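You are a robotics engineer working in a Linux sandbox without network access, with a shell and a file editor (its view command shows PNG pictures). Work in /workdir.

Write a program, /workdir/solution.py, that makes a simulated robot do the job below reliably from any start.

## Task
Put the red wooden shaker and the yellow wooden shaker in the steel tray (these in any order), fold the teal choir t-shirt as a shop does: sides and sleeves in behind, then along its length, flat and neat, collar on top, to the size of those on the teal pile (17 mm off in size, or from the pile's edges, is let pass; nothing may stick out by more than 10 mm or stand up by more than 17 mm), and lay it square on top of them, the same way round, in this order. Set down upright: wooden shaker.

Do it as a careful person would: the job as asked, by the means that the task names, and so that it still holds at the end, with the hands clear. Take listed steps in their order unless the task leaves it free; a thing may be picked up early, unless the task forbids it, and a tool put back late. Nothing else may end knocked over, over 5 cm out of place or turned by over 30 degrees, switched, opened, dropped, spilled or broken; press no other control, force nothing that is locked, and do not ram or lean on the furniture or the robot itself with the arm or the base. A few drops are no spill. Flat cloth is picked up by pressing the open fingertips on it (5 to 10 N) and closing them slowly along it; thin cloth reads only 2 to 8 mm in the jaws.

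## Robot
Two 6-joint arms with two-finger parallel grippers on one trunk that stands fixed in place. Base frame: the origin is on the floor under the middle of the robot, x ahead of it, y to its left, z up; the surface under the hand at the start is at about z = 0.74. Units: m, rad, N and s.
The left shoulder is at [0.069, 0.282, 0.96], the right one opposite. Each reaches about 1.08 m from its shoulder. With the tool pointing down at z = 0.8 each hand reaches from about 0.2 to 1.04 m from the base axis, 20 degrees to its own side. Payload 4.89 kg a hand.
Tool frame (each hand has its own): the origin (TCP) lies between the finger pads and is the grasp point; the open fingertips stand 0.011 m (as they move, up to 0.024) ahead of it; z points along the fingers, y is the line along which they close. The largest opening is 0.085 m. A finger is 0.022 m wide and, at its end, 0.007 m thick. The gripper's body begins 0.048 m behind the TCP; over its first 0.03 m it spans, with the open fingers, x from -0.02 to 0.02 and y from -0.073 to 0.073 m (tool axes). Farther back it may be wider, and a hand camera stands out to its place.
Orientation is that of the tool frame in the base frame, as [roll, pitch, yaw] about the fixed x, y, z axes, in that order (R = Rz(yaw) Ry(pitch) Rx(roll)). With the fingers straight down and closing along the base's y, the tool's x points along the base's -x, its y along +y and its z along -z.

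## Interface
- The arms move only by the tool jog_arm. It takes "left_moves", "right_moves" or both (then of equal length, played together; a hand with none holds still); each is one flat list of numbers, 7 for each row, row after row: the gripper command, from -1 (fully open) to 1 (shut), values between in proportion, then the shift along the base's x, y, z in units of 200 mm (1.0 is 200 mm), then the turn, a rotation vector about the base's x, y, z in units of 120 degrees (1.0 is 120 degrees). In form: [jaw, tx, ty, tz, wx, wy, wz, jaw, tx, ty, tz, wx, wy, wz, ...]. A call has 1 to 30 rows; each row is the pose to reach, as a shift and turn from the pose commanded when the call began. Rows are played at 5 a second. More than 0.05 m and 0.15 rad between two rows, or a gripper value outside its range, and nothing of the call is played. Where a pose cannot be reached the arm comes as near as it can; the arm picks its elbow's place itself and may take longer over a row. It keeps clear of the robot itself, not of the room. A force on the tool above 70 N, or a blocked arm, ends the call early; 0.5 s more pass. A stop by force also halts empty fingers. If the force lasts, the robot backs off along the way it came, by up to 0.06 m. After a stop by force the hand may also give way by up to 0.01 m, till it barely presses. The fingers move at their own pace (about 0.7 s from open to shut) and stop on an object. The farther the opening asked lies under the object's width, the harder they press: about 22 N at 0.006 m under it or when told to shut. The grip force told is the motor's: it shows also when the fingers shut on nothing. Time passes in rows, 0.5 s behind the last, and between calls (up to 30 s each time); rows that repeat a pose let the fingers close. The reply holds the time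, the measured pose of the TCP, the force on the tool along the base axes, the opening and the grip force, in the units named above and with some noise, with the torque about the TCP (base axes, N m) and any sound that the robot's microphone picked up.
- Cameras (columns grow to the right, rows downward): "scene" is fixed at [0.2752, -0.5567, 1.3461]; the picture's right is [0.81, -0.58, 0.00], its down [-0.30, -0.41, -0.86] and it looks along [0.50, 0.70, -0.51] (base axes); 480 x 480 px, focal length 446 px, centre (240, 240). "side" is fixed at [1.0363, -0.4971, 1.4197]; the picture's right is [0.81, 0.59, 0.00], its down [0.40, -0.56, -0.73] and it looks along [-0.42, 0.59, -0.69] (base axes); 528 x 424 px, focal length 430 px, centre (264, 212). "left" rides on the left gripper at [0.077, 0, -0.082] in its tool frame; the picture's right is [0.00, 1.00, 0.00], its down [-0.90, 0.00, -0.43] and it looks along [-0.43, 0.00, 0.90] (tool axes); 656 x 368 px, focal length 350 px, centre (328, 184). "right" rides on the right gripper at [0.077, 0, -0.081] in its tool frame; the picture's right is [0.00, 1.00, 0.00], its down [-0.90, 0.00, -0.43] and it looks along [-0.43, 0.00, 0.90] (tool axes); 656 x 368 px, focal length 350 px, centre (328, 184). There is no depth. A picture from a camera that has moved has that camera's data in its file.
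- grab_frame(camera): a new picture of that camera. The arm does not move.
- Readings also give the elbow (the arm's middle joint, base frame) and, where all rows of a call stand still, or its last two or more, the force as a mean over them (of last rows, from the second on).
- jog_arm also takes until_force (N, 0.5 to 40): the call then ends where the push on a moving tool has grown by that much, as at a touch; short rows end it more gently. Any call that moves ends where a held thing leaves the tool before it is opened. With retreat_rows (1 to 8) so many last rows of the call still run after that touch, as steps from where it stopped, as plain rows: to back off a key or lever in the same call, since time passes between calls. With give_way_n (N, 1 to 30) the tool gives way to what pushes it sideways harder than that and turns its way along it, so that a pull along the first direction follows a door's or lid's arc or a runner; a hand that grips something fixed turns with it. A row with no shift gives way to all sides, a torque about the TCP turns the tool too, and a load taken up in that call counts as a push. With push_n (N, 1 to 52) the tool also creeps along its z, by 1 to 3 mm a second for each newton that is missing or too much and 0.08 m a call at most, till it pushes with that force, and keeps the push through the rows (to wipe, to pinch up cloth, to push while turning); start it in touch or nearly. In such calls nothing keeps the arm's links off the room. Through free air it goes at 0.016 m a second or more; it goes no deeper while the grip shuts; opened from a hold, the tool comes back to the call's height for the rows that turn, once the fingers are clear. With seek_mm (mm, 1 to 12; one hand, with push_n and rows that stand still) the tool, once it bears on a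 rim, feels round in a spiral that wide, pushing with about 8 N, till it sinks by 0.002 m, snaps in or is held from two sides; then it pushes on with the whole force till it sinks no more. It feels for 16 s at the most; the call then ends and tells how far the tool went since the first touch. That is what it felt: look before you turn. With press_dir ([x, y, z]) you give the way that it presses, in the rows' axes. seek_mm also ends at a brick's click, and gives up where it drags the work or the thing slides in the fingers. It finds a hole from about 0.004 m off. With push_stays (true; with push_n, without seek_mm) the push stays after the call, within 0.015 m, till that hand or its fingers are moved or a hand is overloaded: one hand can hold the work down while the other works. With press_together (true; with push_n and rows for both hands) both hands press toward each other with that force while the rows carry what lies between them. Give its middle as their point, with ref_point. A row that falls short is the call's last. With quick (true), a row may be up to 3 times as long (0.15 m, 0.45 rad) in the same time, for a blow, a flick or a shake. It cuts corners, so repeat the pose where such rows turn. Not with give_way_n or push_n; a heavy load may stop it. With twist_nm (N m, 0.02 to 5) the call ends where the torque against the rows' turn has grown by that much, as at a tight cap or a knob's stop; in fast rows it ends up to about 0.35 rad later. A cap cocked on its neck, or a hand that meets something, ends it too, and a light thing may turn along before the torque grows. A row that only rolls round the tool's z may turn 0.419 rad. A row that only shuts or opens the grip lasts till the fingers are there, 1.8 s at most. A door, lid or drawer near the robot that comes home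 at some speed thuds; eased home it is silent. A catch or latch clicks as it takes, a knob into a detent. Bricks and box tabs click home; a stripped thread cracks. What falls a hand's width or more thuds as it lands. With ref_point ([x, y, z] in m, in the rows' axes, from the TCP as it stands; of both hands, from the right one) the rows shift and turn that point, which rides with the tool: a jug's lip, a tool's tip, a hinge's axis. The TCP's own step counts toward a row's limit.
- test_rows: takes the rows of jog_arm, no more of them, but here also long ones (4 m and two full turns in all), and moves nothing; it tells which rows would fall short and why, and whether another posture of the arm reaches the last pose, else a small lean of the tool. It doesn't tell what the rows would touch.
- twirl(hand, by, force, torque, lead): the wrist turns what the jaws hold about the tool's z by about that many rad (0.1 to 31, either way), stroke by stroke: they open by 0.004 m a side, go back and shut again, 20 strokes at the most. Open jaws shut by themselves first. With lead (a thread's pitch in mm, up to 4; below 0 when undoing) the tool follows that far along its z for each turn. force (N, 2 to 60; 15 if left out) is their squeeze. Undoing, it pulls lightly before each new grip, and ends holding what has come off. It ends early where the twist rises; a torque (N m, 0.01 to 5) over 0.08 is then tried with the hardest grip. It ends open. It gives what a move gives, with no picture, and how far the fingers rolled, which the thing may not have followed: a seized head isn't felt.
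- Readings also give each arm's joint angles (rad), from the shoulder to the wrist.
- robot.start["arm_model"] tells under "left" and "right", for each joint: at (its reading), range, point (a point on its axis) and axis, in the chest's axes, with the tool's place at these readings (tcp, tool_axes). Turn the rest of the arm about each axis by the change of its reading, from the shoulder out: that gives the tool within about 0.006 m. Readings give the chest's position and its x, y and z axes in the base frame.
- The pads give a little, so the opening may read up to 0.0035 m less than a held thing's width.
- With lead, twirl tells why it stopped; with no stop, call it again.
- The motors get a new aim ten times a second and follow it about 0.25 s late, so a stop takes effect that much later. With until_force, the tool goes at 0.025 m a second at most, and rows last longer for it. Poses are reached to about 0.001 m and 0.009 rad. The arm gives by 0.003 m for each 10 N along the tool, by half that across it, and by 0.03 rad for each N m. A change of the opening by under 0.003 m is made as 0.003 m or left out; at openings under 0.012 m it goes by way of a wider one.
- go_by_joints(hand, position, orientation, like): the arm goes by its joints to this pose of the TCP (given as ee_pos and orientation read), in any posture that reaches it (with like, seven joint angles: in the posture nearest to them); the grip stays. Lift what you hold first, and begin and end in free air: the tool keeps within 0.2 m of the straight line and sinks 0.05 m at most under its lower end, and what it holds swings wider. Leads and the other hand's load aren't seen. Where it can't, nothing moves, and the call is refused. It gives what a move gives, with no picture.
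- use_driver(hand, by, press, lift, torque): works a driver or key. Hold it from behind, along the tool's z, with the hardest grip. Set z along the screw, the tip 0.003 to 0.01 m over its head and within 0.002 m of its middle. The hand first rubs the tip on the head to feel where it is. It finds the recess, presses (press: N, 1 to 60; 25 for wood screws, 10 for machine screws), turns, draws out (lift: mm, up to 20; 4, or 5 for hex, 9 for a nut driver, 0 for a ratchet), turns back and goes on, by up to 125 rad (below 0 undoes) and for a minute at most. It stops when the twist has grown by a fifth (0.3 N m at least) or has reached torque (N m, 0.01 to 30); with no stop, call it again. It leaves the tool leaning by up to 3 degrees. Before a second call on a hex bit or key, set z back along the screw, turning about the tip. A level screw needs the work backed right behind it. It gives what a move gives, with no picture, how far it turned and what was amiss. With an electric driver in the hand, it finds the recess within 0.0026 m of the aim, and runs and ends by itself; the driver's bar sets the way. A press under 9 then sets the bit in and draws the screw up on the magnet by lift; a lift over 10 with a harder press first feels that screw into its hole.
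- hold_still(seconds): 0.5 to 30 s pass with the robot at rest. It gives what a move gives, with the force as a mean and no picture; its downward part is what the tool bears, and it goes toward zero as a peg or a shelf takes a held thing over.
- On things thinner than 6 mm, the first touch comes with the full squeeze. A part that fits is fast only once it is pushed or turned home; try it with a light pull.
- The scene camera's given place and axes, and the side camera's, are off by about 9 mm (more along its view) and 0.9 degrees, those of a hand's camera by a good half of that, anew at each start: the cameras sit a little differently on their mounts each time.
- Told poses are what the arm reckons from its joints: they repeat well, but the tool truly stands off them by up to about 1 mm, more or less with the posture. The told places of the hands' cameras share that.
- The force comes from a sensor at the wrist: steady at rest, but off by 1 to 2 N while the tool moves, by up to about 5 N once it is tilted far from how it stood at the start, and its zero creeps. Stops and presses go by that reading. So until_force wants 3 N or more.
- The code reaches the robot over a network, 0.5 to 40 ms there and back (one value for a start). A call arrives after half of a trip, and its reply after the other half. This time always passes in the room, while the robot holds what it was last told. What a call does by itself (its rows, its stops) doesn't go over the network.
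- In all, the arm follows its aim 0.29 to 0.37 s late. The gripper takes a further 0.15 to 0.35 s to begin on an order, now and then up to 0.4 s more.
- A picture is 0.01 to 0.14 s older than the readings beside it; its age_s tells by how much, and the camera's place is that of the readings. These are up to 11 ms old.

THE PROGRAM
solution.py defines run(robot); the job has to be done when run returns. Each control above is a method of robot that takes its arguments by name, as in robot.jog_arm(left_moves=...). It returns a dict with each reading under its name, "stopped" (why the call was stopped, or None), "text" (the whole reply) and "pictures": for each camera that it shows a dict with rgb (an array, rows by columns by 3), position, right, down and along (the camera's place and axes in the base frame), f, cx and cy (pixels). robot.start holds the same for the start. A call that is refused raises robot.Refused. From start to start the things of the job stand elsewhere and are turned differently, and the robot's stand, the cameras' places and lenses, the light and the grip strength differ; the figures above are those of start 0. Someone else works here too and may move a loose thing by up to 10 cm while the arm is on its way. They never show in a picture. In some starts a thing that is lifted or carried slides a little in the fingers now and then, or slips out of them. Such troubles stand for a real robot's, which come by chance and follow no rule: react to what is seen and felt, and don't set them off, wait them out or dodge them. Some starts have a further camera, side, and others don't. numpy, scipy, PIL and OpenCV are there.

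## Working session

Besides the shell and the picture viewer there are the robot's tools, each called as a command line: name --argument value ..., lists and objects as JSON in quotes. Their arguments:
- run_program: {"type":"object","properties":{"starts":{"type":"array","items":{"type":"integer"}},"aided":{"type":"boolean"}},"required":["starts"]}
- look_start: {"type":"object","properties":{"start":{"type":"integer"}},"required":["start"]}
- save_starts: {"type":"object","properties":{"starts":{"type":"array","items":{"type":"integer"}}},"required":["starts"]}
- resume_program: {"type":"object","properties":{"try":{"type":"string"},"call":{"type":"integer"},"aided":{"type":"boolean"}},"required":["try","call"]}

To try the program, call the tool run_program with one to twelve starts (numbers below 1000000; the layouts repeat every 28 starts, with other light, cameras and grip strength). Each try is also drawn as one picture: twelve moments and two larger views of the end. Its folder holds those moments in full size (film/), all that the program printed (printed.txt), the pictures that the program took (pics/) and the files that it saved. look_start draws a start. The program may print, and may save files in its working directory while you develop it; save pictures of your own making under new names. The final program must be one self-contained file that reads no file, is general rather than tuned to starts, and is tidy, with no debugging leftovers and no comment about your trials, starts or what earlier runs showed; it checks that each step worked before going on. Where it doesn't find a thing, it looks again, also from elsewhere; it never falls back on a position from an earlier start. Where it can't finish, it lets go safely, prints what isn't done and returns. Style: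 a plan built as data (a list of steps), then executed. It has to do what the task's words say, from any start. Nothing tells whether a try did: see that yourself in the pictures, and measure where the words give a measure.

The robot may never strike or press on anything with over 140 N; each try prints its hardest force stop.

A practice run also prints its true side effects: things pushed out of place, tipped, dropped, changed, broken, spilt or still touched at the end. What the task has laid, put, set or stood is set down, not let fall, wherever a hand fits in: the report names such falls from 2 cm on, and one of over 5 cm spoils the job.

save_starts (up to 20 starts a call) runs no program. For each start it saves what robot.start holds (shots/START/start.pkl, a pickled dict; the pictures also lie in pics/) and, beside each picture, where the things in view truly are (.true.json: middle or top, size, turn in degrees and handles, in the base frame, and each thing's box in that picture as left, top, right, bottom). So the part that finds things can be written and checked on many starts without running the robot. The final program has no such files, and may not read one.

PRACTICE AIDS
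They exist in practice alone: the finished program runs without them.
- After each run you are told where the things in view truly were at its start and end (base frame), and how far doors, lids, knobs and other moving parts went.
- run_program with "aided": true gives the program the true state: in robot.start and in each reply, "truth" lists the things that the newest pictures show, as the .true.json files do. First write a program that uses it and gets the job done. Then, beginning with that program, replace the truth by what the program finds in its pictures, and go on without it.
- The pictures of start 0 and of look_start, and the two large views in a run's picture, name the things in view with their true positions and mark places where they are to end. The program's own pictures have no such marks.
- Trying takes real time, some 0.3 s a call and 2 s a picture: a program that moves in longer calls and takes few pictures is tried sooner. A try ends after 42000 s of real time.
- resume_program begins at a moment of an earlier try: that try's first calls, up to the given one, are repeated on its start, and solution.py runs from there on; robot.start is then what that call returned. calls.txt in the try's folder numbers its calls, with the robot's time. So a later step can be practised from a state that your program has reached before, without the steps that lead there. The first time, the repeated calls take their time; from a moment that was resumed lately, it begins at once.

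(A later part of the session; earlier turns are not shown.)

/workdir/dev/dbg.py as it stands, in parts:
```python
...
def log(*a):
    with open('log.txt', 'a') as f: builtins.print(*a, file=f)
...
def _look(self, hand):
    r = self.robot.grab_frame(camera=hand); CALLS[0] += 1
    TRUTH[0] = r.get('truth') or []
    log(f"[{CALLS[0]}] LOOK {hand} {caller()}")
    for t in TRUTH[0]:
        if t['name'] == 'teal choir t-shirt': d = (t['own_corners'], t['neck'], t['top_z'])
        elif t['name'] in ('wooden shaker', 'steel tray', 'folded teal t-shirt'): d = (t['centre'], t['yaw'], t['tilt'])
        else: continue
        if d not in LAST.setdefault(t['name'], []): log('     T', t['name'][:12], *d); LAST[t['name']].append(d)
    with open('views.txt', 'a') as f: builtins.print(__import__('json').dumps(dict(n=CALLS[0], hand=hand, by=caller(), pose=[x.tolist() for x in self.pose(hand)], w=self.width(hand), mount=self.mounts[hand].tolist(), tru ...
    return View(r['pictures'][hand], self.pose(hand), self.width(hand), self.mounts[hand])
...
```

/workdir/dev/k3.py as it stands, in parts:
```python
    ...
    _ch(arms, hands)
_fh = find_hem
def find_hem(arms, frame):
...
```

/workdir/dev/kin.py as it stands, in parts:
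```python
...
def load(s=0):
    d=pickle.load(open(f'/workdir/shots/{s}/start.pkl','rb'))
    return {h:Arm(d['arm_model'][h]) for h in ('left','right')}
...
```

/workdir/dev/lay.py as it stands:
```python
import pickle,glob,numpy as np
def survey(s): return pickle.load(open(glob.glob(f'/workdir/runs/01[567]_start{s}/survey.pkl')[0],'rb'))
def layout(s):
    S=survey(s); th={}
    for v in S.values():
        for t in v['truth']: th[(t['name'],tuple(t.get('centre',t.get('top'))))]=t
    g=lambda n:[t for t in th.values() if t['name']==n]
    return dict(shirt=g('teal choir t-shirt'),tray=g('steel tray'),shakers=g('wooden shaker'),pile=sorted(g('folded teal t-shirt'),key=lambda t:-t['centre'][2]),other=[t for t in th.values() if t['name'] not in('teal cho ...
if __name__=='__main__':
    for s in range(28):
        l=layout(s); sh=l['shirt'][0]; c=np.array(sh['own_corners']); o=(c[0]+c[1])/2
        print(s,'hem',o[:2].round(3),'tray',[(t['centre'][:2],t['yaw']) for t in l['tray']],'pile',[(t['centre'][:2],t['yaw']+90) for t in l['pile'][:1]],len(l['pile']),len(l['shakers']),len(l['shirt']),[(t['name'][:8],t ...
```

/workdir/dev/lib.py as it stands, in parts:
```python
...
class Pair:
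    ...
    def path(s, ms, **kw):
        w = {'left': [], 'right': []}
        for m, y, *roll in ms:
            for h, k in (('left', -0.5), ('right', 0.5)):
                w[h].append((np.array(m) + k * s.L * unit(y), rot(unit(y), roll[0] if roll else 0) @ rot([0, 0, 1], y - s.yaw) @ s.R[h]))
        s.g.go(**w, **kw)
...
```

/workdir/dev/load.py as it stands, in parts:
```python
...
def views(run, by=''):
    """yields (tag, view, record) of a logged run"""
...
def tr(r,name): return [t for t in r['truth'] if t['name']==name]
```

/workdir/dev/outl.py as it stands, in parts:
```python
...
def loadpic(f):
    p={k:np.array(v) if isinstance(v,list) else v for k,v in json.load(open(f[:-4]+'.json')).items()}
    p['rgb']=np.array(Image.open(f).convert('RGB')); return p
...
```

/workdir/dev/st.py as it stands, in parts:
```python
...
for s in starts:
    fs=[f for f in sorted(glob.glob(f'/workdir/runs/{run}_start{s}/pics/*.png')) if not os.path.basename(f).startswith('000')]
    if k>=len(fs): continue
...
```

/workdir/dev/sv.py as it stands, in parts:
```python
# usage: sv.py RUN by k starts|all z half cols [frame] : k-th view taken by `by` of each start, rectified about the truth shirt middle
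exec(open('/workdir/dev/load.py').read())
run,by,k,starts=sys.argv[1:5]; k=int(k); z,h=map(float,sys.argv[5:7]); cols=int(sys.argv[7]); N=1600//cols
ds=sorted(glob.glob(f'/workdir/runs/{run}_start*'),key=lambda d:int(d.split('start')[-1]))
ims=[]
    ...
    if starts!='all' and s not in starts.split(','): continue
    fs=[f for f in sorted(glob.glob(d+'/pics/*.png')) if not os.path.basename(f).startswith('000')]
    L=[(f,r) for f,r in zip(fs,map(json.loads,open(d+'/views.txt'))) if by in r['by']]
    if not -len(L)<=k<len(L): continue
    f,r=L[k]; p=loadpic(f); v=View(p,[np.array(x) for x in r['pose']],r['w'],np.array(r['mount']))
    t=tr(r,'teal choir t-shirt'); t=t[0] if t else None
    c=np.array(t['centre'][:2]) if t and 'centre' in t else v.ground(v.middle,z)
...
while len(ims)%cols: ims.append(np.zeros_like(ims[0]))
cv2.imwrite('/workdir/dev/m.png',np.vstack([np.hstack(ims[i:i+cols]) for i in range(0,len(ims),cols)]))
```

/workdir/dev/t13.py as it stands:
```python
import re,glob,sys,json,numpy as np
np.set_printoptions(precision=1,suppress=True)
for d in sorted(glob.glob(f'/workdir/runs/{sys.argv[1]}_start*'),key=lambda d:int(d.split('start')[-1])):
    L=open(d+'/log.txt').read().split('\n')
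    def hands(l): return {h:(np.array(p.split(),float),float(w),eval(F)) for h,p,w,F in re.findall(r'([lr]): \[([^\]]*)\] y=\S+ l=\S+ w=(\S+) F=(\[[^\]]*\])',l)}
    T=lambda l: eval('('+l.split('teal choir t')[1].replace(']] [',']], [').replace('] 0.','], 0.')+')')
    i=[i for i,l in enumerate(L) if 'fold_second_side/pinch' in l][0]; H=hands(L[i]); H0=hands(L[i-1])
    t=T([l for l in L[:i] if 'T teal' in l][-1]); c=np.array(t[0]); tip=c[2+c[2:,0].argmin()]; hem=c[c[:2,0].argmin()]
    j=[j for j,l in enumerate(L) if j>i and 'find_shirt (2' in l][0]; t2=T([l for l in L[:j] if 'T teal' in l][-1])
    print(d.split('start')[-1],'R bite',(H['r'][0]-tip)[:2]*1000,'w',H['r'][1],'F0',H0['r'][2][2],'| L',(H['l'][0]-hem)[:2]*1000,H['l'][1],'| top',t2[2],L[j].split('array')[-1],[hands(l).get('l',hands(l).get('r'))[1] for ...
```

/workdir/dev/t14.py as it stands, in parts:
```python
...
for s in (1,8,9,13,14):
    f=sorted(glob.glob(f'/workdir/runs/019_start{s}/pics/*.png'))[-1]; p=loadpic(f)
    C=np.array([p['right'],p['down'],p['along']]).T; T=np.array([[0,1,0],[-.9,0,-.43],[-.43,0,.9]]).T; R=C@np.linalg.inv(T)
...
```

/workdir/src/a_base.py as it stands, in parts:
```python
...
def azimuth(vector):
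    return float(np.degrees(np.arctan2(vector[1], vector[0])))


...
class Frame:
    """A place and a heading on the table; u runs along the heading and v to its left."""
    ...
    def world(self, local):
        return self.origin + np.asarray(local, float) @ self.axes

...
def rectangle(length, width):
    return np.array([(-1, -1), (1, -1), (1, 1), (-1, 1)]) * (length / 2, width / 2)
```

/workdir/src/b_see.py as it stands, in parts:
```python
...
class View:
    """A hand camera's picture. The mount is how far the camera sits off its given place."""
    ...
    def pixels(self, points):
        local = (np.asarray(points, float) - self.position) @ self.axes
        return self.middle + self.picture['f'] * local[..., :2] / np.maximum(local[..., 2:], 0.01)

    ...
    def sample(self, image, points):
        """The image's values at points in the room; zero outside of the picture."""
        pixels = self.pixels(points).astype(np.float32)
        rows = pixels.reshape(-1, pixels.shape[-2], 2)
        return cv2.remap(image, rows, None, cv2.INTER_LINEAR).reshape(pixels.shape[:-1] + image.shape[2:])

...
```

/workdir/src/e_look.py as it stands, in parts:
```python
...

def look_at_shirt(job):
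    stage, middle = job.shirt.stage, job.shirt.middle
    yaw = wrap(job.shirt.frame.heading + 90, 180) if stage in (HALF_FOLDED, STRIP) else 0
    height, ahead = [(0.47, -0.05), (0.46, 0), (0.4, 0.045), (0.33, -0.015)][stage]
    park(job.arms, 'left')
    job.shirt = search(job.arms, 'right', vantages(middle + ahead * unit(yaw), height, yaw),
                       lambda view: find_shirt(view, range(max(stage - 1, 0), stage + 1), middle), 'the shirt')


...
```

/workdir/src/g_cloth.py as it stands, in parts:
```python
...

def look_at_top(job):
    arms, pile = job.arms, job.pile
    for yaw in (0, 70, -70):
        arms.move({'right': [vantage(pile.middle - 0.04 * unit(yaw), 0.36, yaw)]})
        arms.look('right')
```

```bash
cd /workdir
cat > dev/t15.py <<'E'
# packets right after the length fold
exec(open('/workdir/dev/load.py').read())
run=sys.argv[1]; which=sys.argv[2]; cols=int(sys.argv[3]) if len(sys.argv)>3 else 4; N=1600//cols; ims=[]
only=sys.argv[4].split(',') if len(sys.argv)>4 else None
for d in sorted(glob.glob(f'/workdir/runs/{run}_start*'),key=lambda d:int(d.split('start')[-1])):
    s=d.split('start')[-1]
    if only and s not in only: continue
    fs=[f for f in sorted(glob.glob(d+'/pics/*.png')) if not os.path.basename(f).startswith('000')]
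    L=list(zip(fs,map(json.loads,open(d+'/views.txt'))))
    hem=[i for i,(f,r) in enumerate(L) if 'find_hem' in r['by']]
    if not hem: continue
    looks=[i for i,(f,r) in enumerate(L) if 'look_at_shirt' in r['by']]
    tops=[i for i,(f,r) in enumerate(L) if 'look_at_top' in r['by']]
    try: i={'strip':lambda:[i for i in looks if i<hem[0]][-1],'packet':lambda:[i for i in looks if i>hem[-1]][0],'beside':lambda:looks[-1],'top':lambda:tops[0],'last':lambda:tops[-1]}[which]()
    except IndexError: continue
    f,r=L[i]; p=loadpic(f); v=View(p,[np.array(x) for x in r['pose']],r['w'],np.array(r['mount']))
    t=tr(r,'teal choir t-shirt')[0]; z=dict(strip=.75,packet=.757,beside=.757,top=.797,last=.797)[which]; h=0.25 if which=='strip' else 0.16
    if which in('top','last'):
        P=sorted(tr(r,'folded teal t-shirt') or [x for _,q in L for x in tr(q,'folded teal t-shirt')][-2:],key=lambda t:-t['centre'][2])[0]; F=Frame(np.array(P['centre'][:2]),P['yaw']+90)
    else: F=Frame(np.array(t['centre'][:2]),azimuth(np.array(t['neck'][:2])-t['centre'][:2]))
    res=2*h/N; V,U=np.meshgrid(h-res*np.arange(N),h-res*np.arange(N)); P=F.world(np.stack([U,V],-1))
    im=cv2.remap(p['rgb'],v.pixels(np.dstack([P,np.full((N,N),z)])).astype('f4'),None,cv2.INTER_CUBIC)[...,::-1].copy()
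    im=cv2.convertScaleAbs(im,alpha=125/np.median(im[...,1][im[...,1]>0]))
    if which!='strip': cv2.polylines(im,[((h-rectangle(0.229,0.189)[:,::-1])/res).astype(np.int32)],True,(255,255,255),1)
    T=eval(open(d+'/log.txt').readline()) if open(d+'/log.txt').read(1)=='{' else {}
    cv2.putText(im,f"{s} top {t['top_z']}",(4,14),0,0.5,(0,255,255)); cv2.putText(im,' '.join(f'{k}={T[k]}' for k in sys.argv[5:] if k in T),(4,N-6),0,0.42,(0,255,255))
    ims.append(im)
while len(ims)%cols: ims.append(np.zeros_like(ims[0]))
cv2.imwrite('/workdir/dev/m.png',np.vstack([np.hstack(ims[i:i+cols]) for i in range(0,len(ims),cols)]))
E
python3 dev/t15.py 025 top 4 "" 2>/dev/null; python3 dev/t15.py 025 top; cp dev/m.png dev/m2.png; python3 dev/t15.py 025 packet 4 0,1,2,3,4,5,8,9,13,19,24,27 arc3 sweep3 stretch3
```

```text
(no output)
```

View /workdir/dev/m.png

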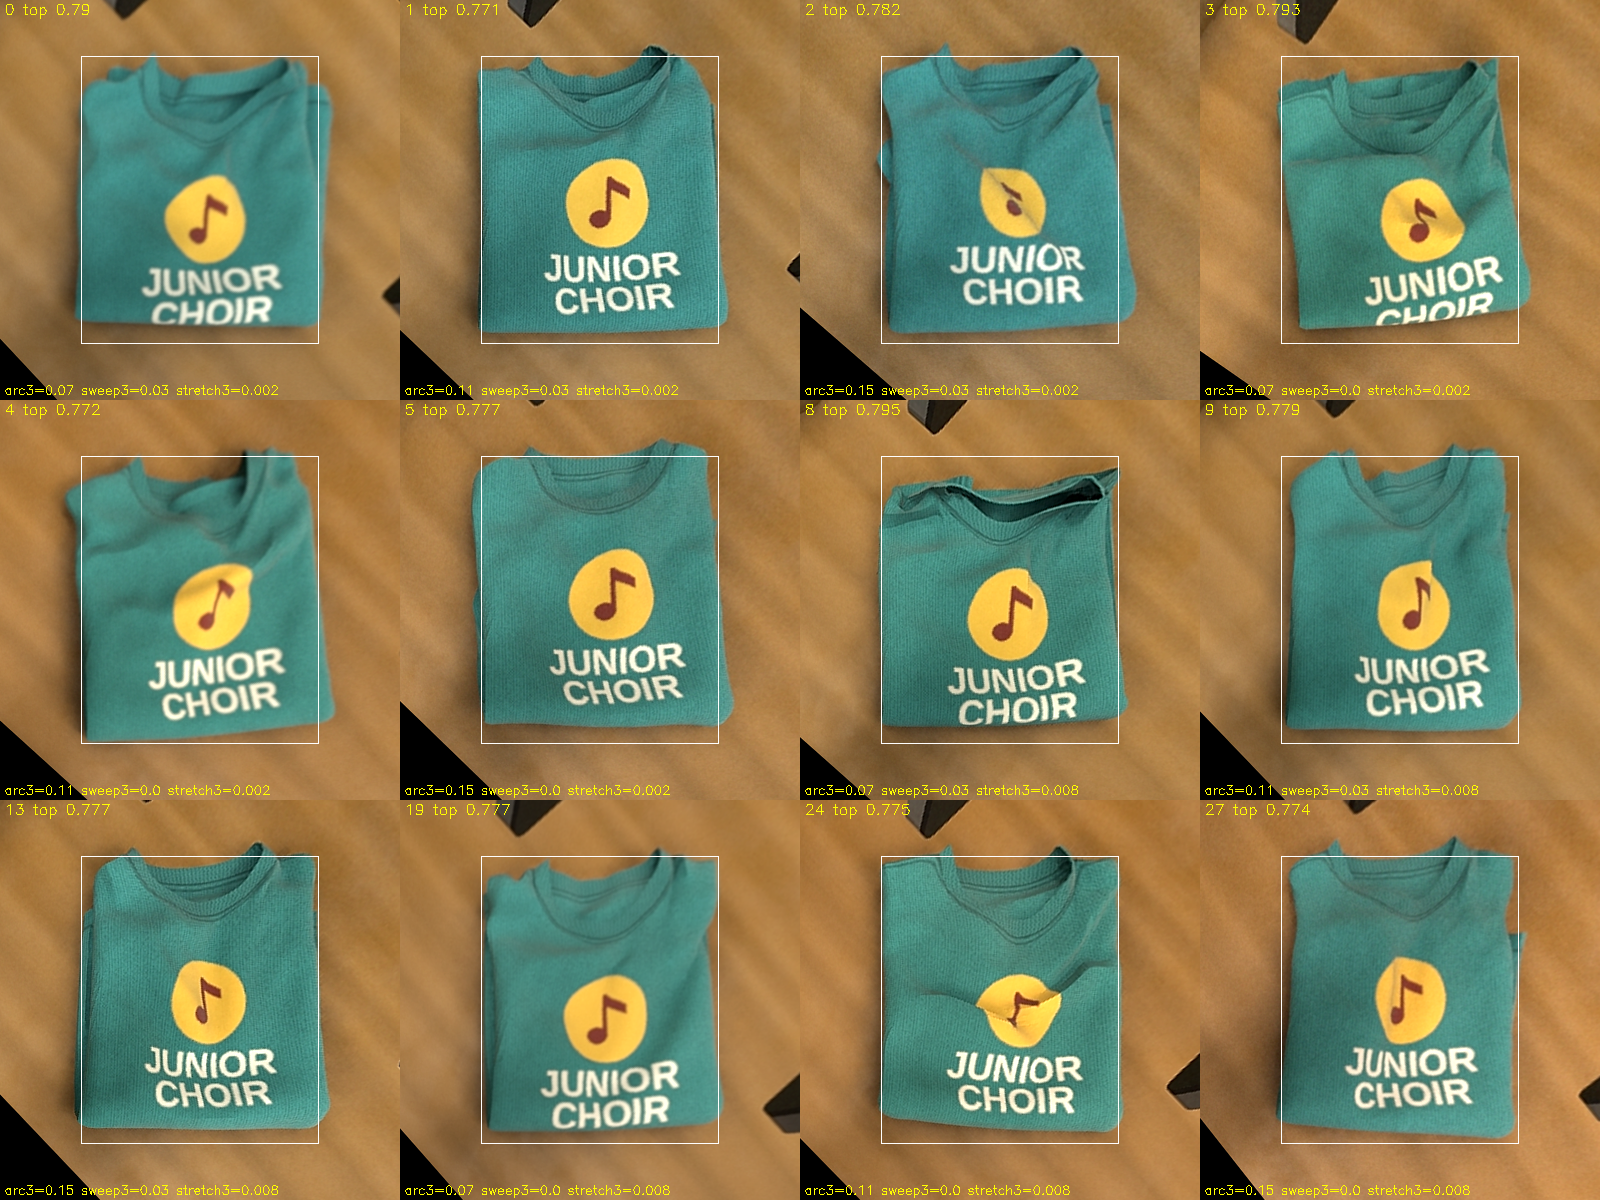

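View /workdir/dev/m2.png

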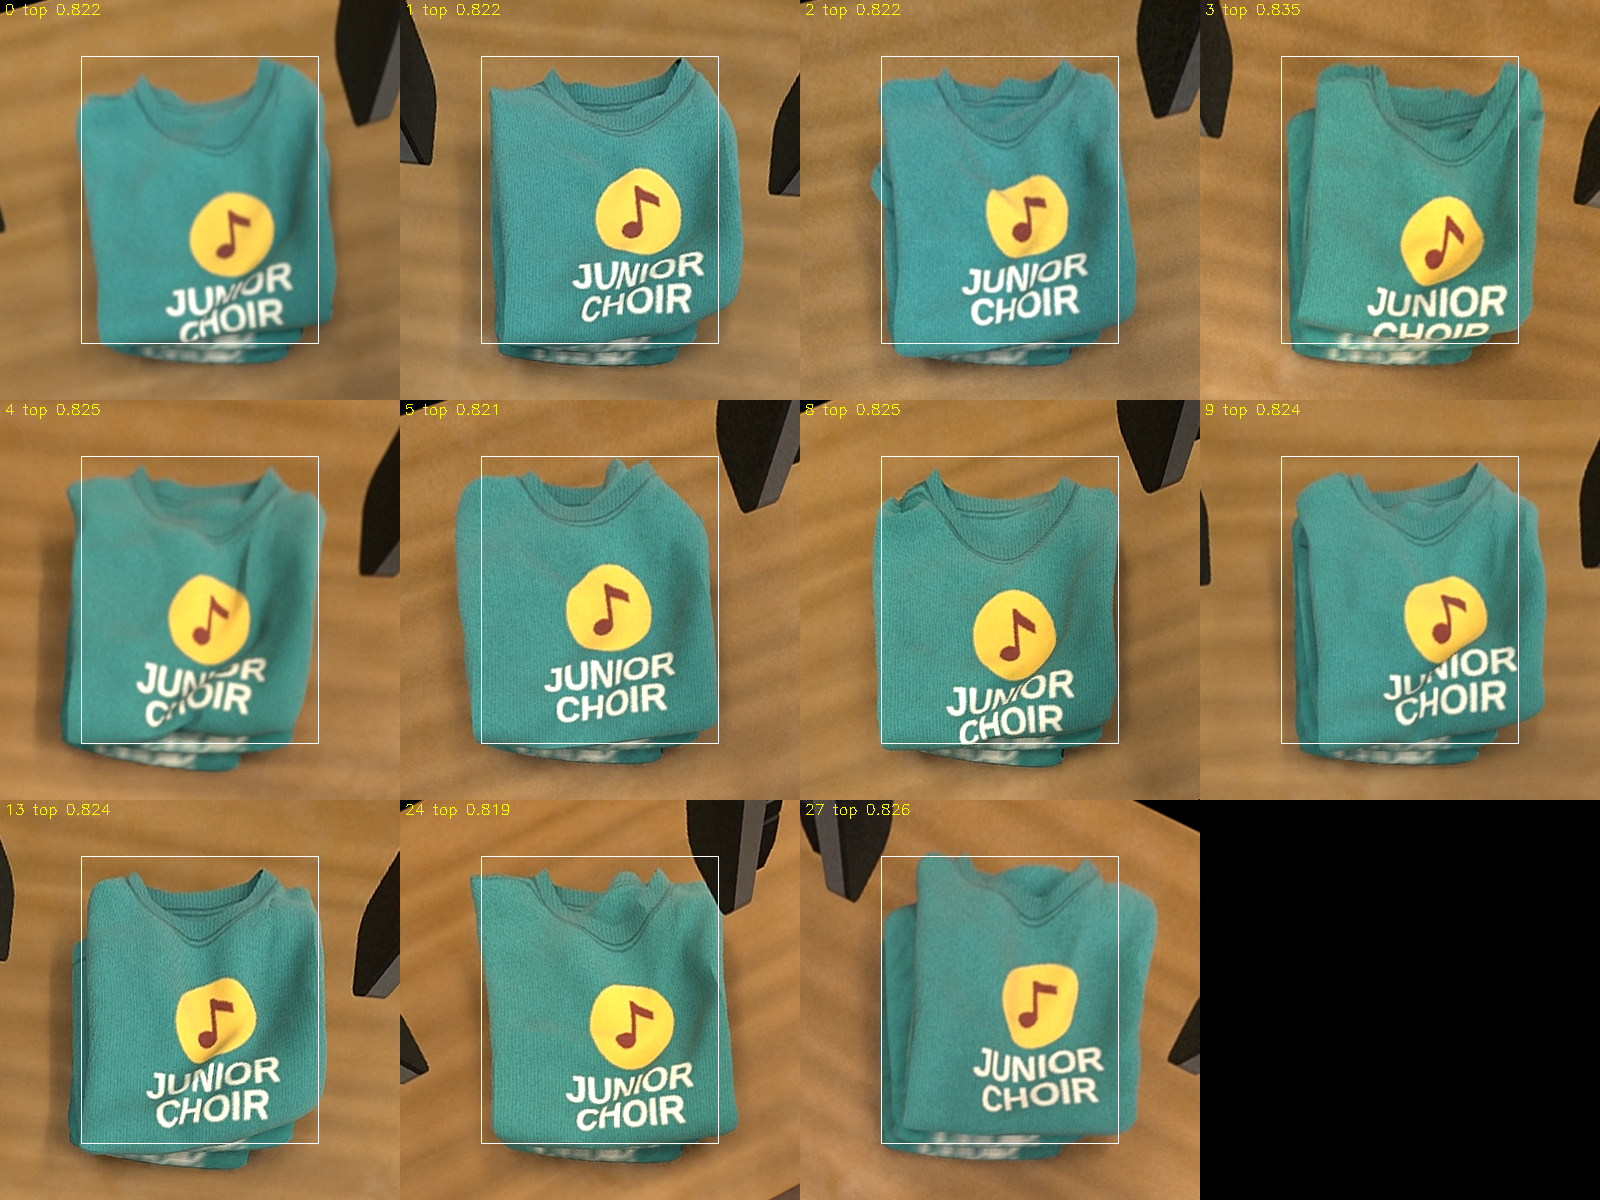

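```bash
cd /workdir; tail -qn3 runs/025_start*/log.txt | grep -o "real=[0-9]*" | tr '\n' ' '; cat > dev/hm.py <<'E'
# height maps by plane sweep: hm.py RUN by group(-1) starts z0
exec(open('/workdir/dev/load.py').read())
def heights(V,F,h,N,zs,win=9):
    res=2*h/N; W,U=np.meshgrid(h-res*np.arange(N),h-res*np.arange(N)); P=F.world(np.stack([U,W],-1))
    G=[]
    for v in V:
        g=np.log(v.picture['rgb'].astype('f4')[...,:2].sum(2)+10); g=cv2.GaussianBlur(g,(0,0),0.7); G.append(g)
    C=[]
    for z in zs:
        Q=np.dstack([P,np.full((N,N),z)]); I=[v.sample(g,Q) for v,g in zip(V,G)]; M=[v.sample(v.clear,Q)>0 for v in V]
        I=[i-cv2.GaussianBlur(i,(0,0),3) for i in I]; I=[i/np.sqrt(cv2.GaussianBlur(i*i,(0,0),win/2)+1e-5) for i in I]
        num=sum(cv2.GaussianBlur(I[a]*I[b]*(M[a]&M[b]),(0,0),win/2) for a in range(len(V)) for b in range(a))
        C.append(num/(len(V)*(len(V)-1)/2))
    C=np.array(C); H=cv2.medianBlur(zs[C.argmax(0)].astype('f4'),5)
    return H,C.max(0),P
if __name__=='__main__':
    run,by,grp,starts=sys.argv[1:5]; z0=float(sys.argv[5]); n=int(sys.argv[6]) if len(sys.argv)>6 else 3; ims=[]
    for s in starts.split(','):
        L=[(v,r) for _,v,r in views(f'{run}_start{s}',by) if f'start{s}/' in r['file']]; g=int(grp)%(len(L)//n); L=L[g*n:g*n+n]
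        t=tr(L[0][1],'teal choir t-shirt')[0]; F=Frame(np.array(t['centre'][:2]),azimuth(np.array(t['neck'][:2])-t['centre'][:2]))
        H,S,P=heights([v for v,_ in L],F,0.14,200,np.arange(z0-0.004,z0+0.06,0.001))
        im=cv2.applyColorMap(np.clip((H-z0)/0.05*255,0,255).astype('u1'),cv2.COLORMAP_TURBO); 
        rgb=L[0][0].sample(L[0][0].picture['rgb'],np.dstack([P,np.where(S>0.25,H,z0+0.02)]))[...,::-1]; teal=(rgb[...,1].astype(int)>rgb[...,2])|(rgb[...,2]>1.5*np.median(rgb[...,1]))
        im[S<0.2]=0; im=cv2.resize(np.vstack([im,cv2.convertScaleAbs(rgb,alpha=1.3)]),None,fx=1.33,fy=1.33)
        cv2.putText(im,f"{s} top {1000*(t['top_z']-z0):.0f} med {1000*(np.median(H[50:150,50:150])-z0):.0f}",(4,14),0,0.5,(255,255,255)); ims.append(im)
    bar=cv2.applyColorMap(np.tile(np.linspace(0,255,ims[0].shape[1]*min(6,len(ims))).astype('u1'),(16,1)),cv2.COLORMAP_TURBO)
    for k in range(0,50,5): cv2.putText(bar,str(k),(int(k/50*bar.shape[1]),13),0,0.45,(255,255,255))
    while len(ims)>6 and len(ims)%6: ims.append(np.zeros_like(ims[0]))
    cv2.imwrite('/workdir/dev/m.png',np.vstack([np.hstack(ims[i:i+6]) for i in range(0,len(ims),6)]+[bar]))
E
time python3 dev/hm.py 025 look_at_top 0 1,5,8,9,13,27 0.782
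```

```text
real=3620 real=4096 real=3831 real=3269 real=3309 real=3710 real=3714 real=3619 real=3932 real=3952 real=4320 real=3770 real=3582 
real	0m3.676s
user	0m3.756s
sys	0m0.096s
```

View /workdir/dev/m.png

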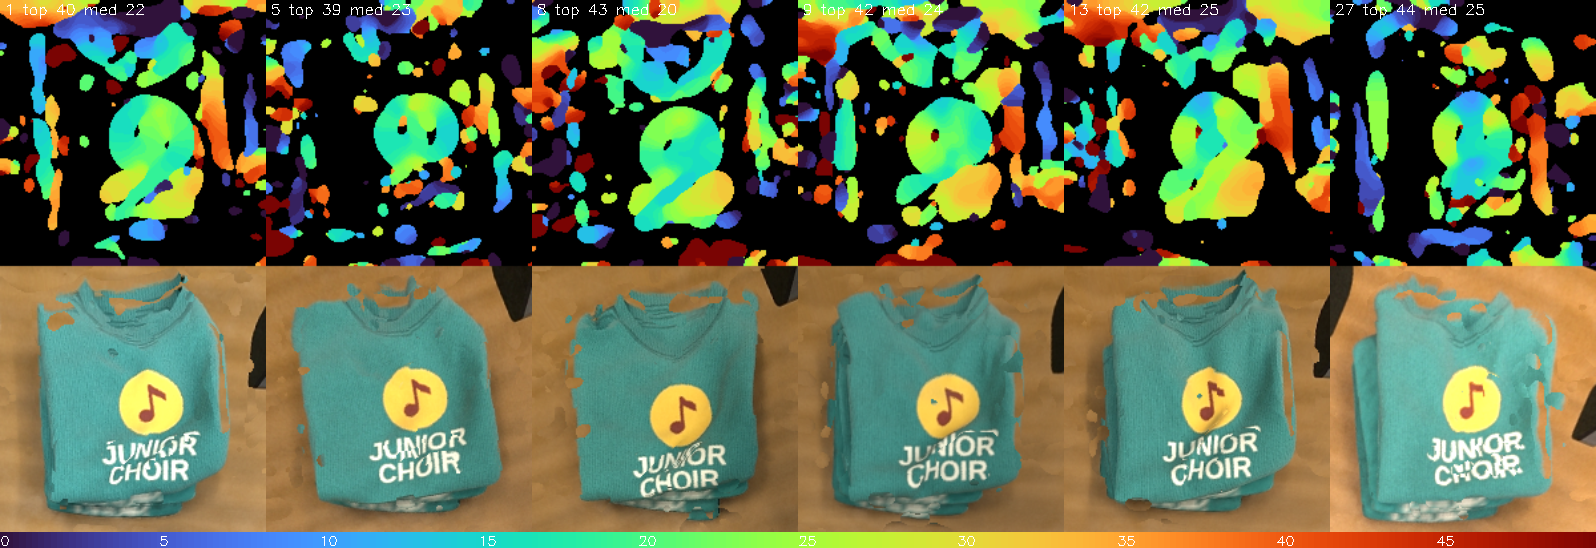

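```bash
cd /workdir
python3 dev/t13.py 025 | cut -c1-130; grep -h "pinched\|pressed" runs/018_start2/log.txt runs/018_start2/printed.txt 2>/dev/null | cut -c1-50 | head -4
for s in 1 4 5; do grep "fold_second_side/pinch\|_run_code/fold_second" runs/025_start$s/log.txt | cut -c1-200 | sed 's/l: .* r:/r:/'; done
for s in 0 1 2 3 4 5 8 9 13 19 24 27; do echo -n "$s: "; grep "fold_length/pinch" runs/025_start$s/log.txt | grep -o "w=[0-9.]*" | tr '\n' ' '; grep -h "  hem" runs/025_start$s/log.txt | tr -d '\n';  grep "lay_on_pile/pinch" runs/025_start$s/log.txt | grep -o "w=[0-9.]*" | tr '\n' ' '; grep "find_shirt (3" runs/025_start$s/log.txt | sed 's/.*array(\[\(.*\)\]))/\1/' | sed -n '1p;$p' | tr '\n' '|'; echo; done
python3 dev/t15.py 025 beside 6; cp dev/m.png /tmp/a.png; python3 dev/t15.py 025 strip 6 0,1,2,3,4,5,8,9,13,19,24,27 slack2 sleeve; python3 -c "
import cv2,numpy as np; cv2.imwrite('dev/m.png',np.vstack([cv2.imread('/tmp/a.png'),cv2.imread('dev/m.png')]))"
```

```text
0 R bite [14.  4.] w 0.0012 F0 5.6 | L [ 17. -18.] 0.0031 | top 0.776 ([0.441, 0.192])) [0.0036, 0.0031] sweep2': 0.03, '
1 R bite [13.  4.] w 0.0 F0 5.2 | L [ 17. -19.] 0.0071 | top 0.765 ([0.438, 0.193])) [0.0041, 0.0036] sweep2': 0.03, '
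2 R bite [20.  1.] w 0.0016 F0 6.6 | L [ 16. -19.] 0.0032 | top 0.773 ([0.441, 0.189])) [0.0041, 0.0032] sweep2': 0.03, '
3 R bite [20. -2.] w 0.0015 F0 7.4 | L [ 15. -18.] 0.0036 | top 0.77 ([0.439, 0.182])) [0.0036, 0.0033] sweep2': 0.03, '
4 R bite [12.  5.] w 0.0009 F0 3.5 | L [ 19. -17.] 0.0036 | top 0.766 ([0.44 , 0.194])) [0.0027, 0.0033] sweep2': 0.03, '
5 R bite [15.  6.] w 0.0 F0 8.2 | L [ 20. -16.] 0.0076 | top 0.771 ([0.435, 0.192])) [0.0036, 0.0036] sweep2': 0.03, '
8 R bite [18.  0.] w 0.0019 F0 5.2 | L [ 18. -20.] 0.0055 | top 0.766 ([0.438, 0.186])) [0.0041, 0.0036] sweep2': 0.03, '
9 R bite [20. -3.] w 0.0018 F0 3.4 | L [ 14. -19.] 0.0032 | top 0.777 ([0.436, 0.179])) [0.0028, 0.0028] sweep2': 0.03, '
13 R bite [13.  3.] w 0.0014 F0 6.6 | L [ 18. -19.] 0.0072 | top 0.765 ([0.442, 0.191])) [0.0029, 0.0076] sweep2': 0.03, '
19 R bite [16.  2.] w 0.0019 F0 2.2 | L [ 17. -20.] 0.0084 | top 0.767 ([0.442, 0.185])) [0.0042, 0.0034] sweep2': 0.03, '
24 R bite [20.  1.] w 0.0015 F0 6.1 | L [ 19. -18.] 0.0044 | top 0.774 ([0.439, 0.19 ])) [0.0036, 0.0032] sweep2': 0.03, '
27 R bite [18. -1.] w 0.0016 F0 3.5 | L [ 16. -20.] 0.0056 | top 0.772 ([0.439, 0.177])) [0.0032, 0.0036] sweep2': 0.03, '
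[18] pressed t=27.5 real=68 l: [0.6513, -0.2377, 0
[19] pinched t=31.6 real=148 l: [0.6513, -0.2387, 
[29] pressed t=51.8 real=437 l: [0.7315, 0.0367, 0
[30] pinched t=56.1 real=548 l: [0.7318, 0.0366, 0
[81] fold_second_side/pinch t=148.7 real=1513 r: [ 0.628 -0.303  0.742] y=-89 l=0 w=0.0 F=[-0.5, -1.7, 7.7] 
[93] fold_second_side/pinch t=177.8 real=2088 r: [ 0.623 -0.304  0.742] y=-89 l=0 w=0.0015 F=[0.1, -2.4, 8.5] 
[94] _run_code/fold_second_side t=182.2 real=2252 r: [ 0.864 -0.297  0.752] y=-88 l=0 w=0.0015 F=[-0.9, 0.3, 0.2] 
[69] fold_second_side/pinch t=131.5 real=1377 r: [ 0.622 -0.285  0.742] y=-90 l=1 w=0.0009 F=[0.5, -1.0, 5.7] 
[81] fold_second_side/pinch t=163.0 real=2032 r: [ 0.615 -0.285  0.742] y=-89 l=0 w=0.0021 F=[0.5, -0.5, 7.0] 
[82] _run_code/fold_second_side t=166.1 real=2124 r: [ 0.844 -0.282  0.753] y=-89 l=0 w=0.0015 F=[0.0, 0.1, 0.5] 
[69] fold_second_side/pinch t=130.0 real=1571 r: [ 0.63  -0.349  0.742] y=-92 l=0 w=0.0 F=[-1.9, 0.8, 7.9] 
[81] fold_second_side/pinch t=153.5 real=1983 r: [ 0.584 -0.326  0.734] y=-86 l=0 w=0.0 F=[-2.4, 0.9, 5.3] 
[93] fold_second_side/pinch t=181.1 real=2505 r: [ 0.623 -0.35   0.742] y=-85 l=0 w=0.0017 F=[1.1, -0.2, 5.9] 
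[94] _run_code/fold_second_side t=184.3 real=2624 r: [ 0.839 -0.329  0.753] y=-85 l=0 w=0.0017 F=[-0.7, 1.0, 0.9] 
0: w=0.0041 w=0.0048      hem [ 0.0092 -0.    ]w=0.0084 0.217, 0.2  |0.221, 0.202|
1: w=0.0053 w=0.006      hem [0.01 0.  ]w=0.0071 0.229, 0.193|0.231, 0.195|
2: w=0.0043 w=0.0041      hem [0.0131 0.    ]w=0.0076 0.233, 0.192|0.233, 0.189|
3: w=0.0039 w=0.0036      hem [0.0059 0.    ]w=0.0081 0.206, 0.181|0.207, 0.184|
4: w=0.0045 w=0.0063      hem [ 0.0061 -0.    ]w=0.0084 0.227, 0.195|0.229, 0.197|
5: w=0.0031 w=0.0048      hem [ 0.0126 -0.    ]w=0.0081 0.227, 0.198|0.228, 0.203|
8: w=0.0041 w=0.0048      hem [0.0121 0.    ]w=0.0079 0.202, 0.192|0.233, 0.196|
9: w=0.0038 w=0.0046      hem [ 0.0116 -0.    ]w=0.0066 0.228, 0.18 |0.227, 0.18 |
13: w=0.004 w=0.004      hem [ 0.0114 -0.    ]w=0.0079 0.23 , 0.197|0.229, 0.193|
19: w=0.0042 w=0.0046      hem [0.0134 0.    ]w=0.0258 0.222, 0.184|0.222, 0.182|
24: w=0.004 w=0.0044      hem [ 0.0095 -0.    ]w=0.0087 0.225, 0.191|0.224, 0.195|
27: w=0.0032 w=0.0044      hem [ 0.0105 -0.    ]w=0.01 0.24 , 0.182|0.239, 0.185|
```

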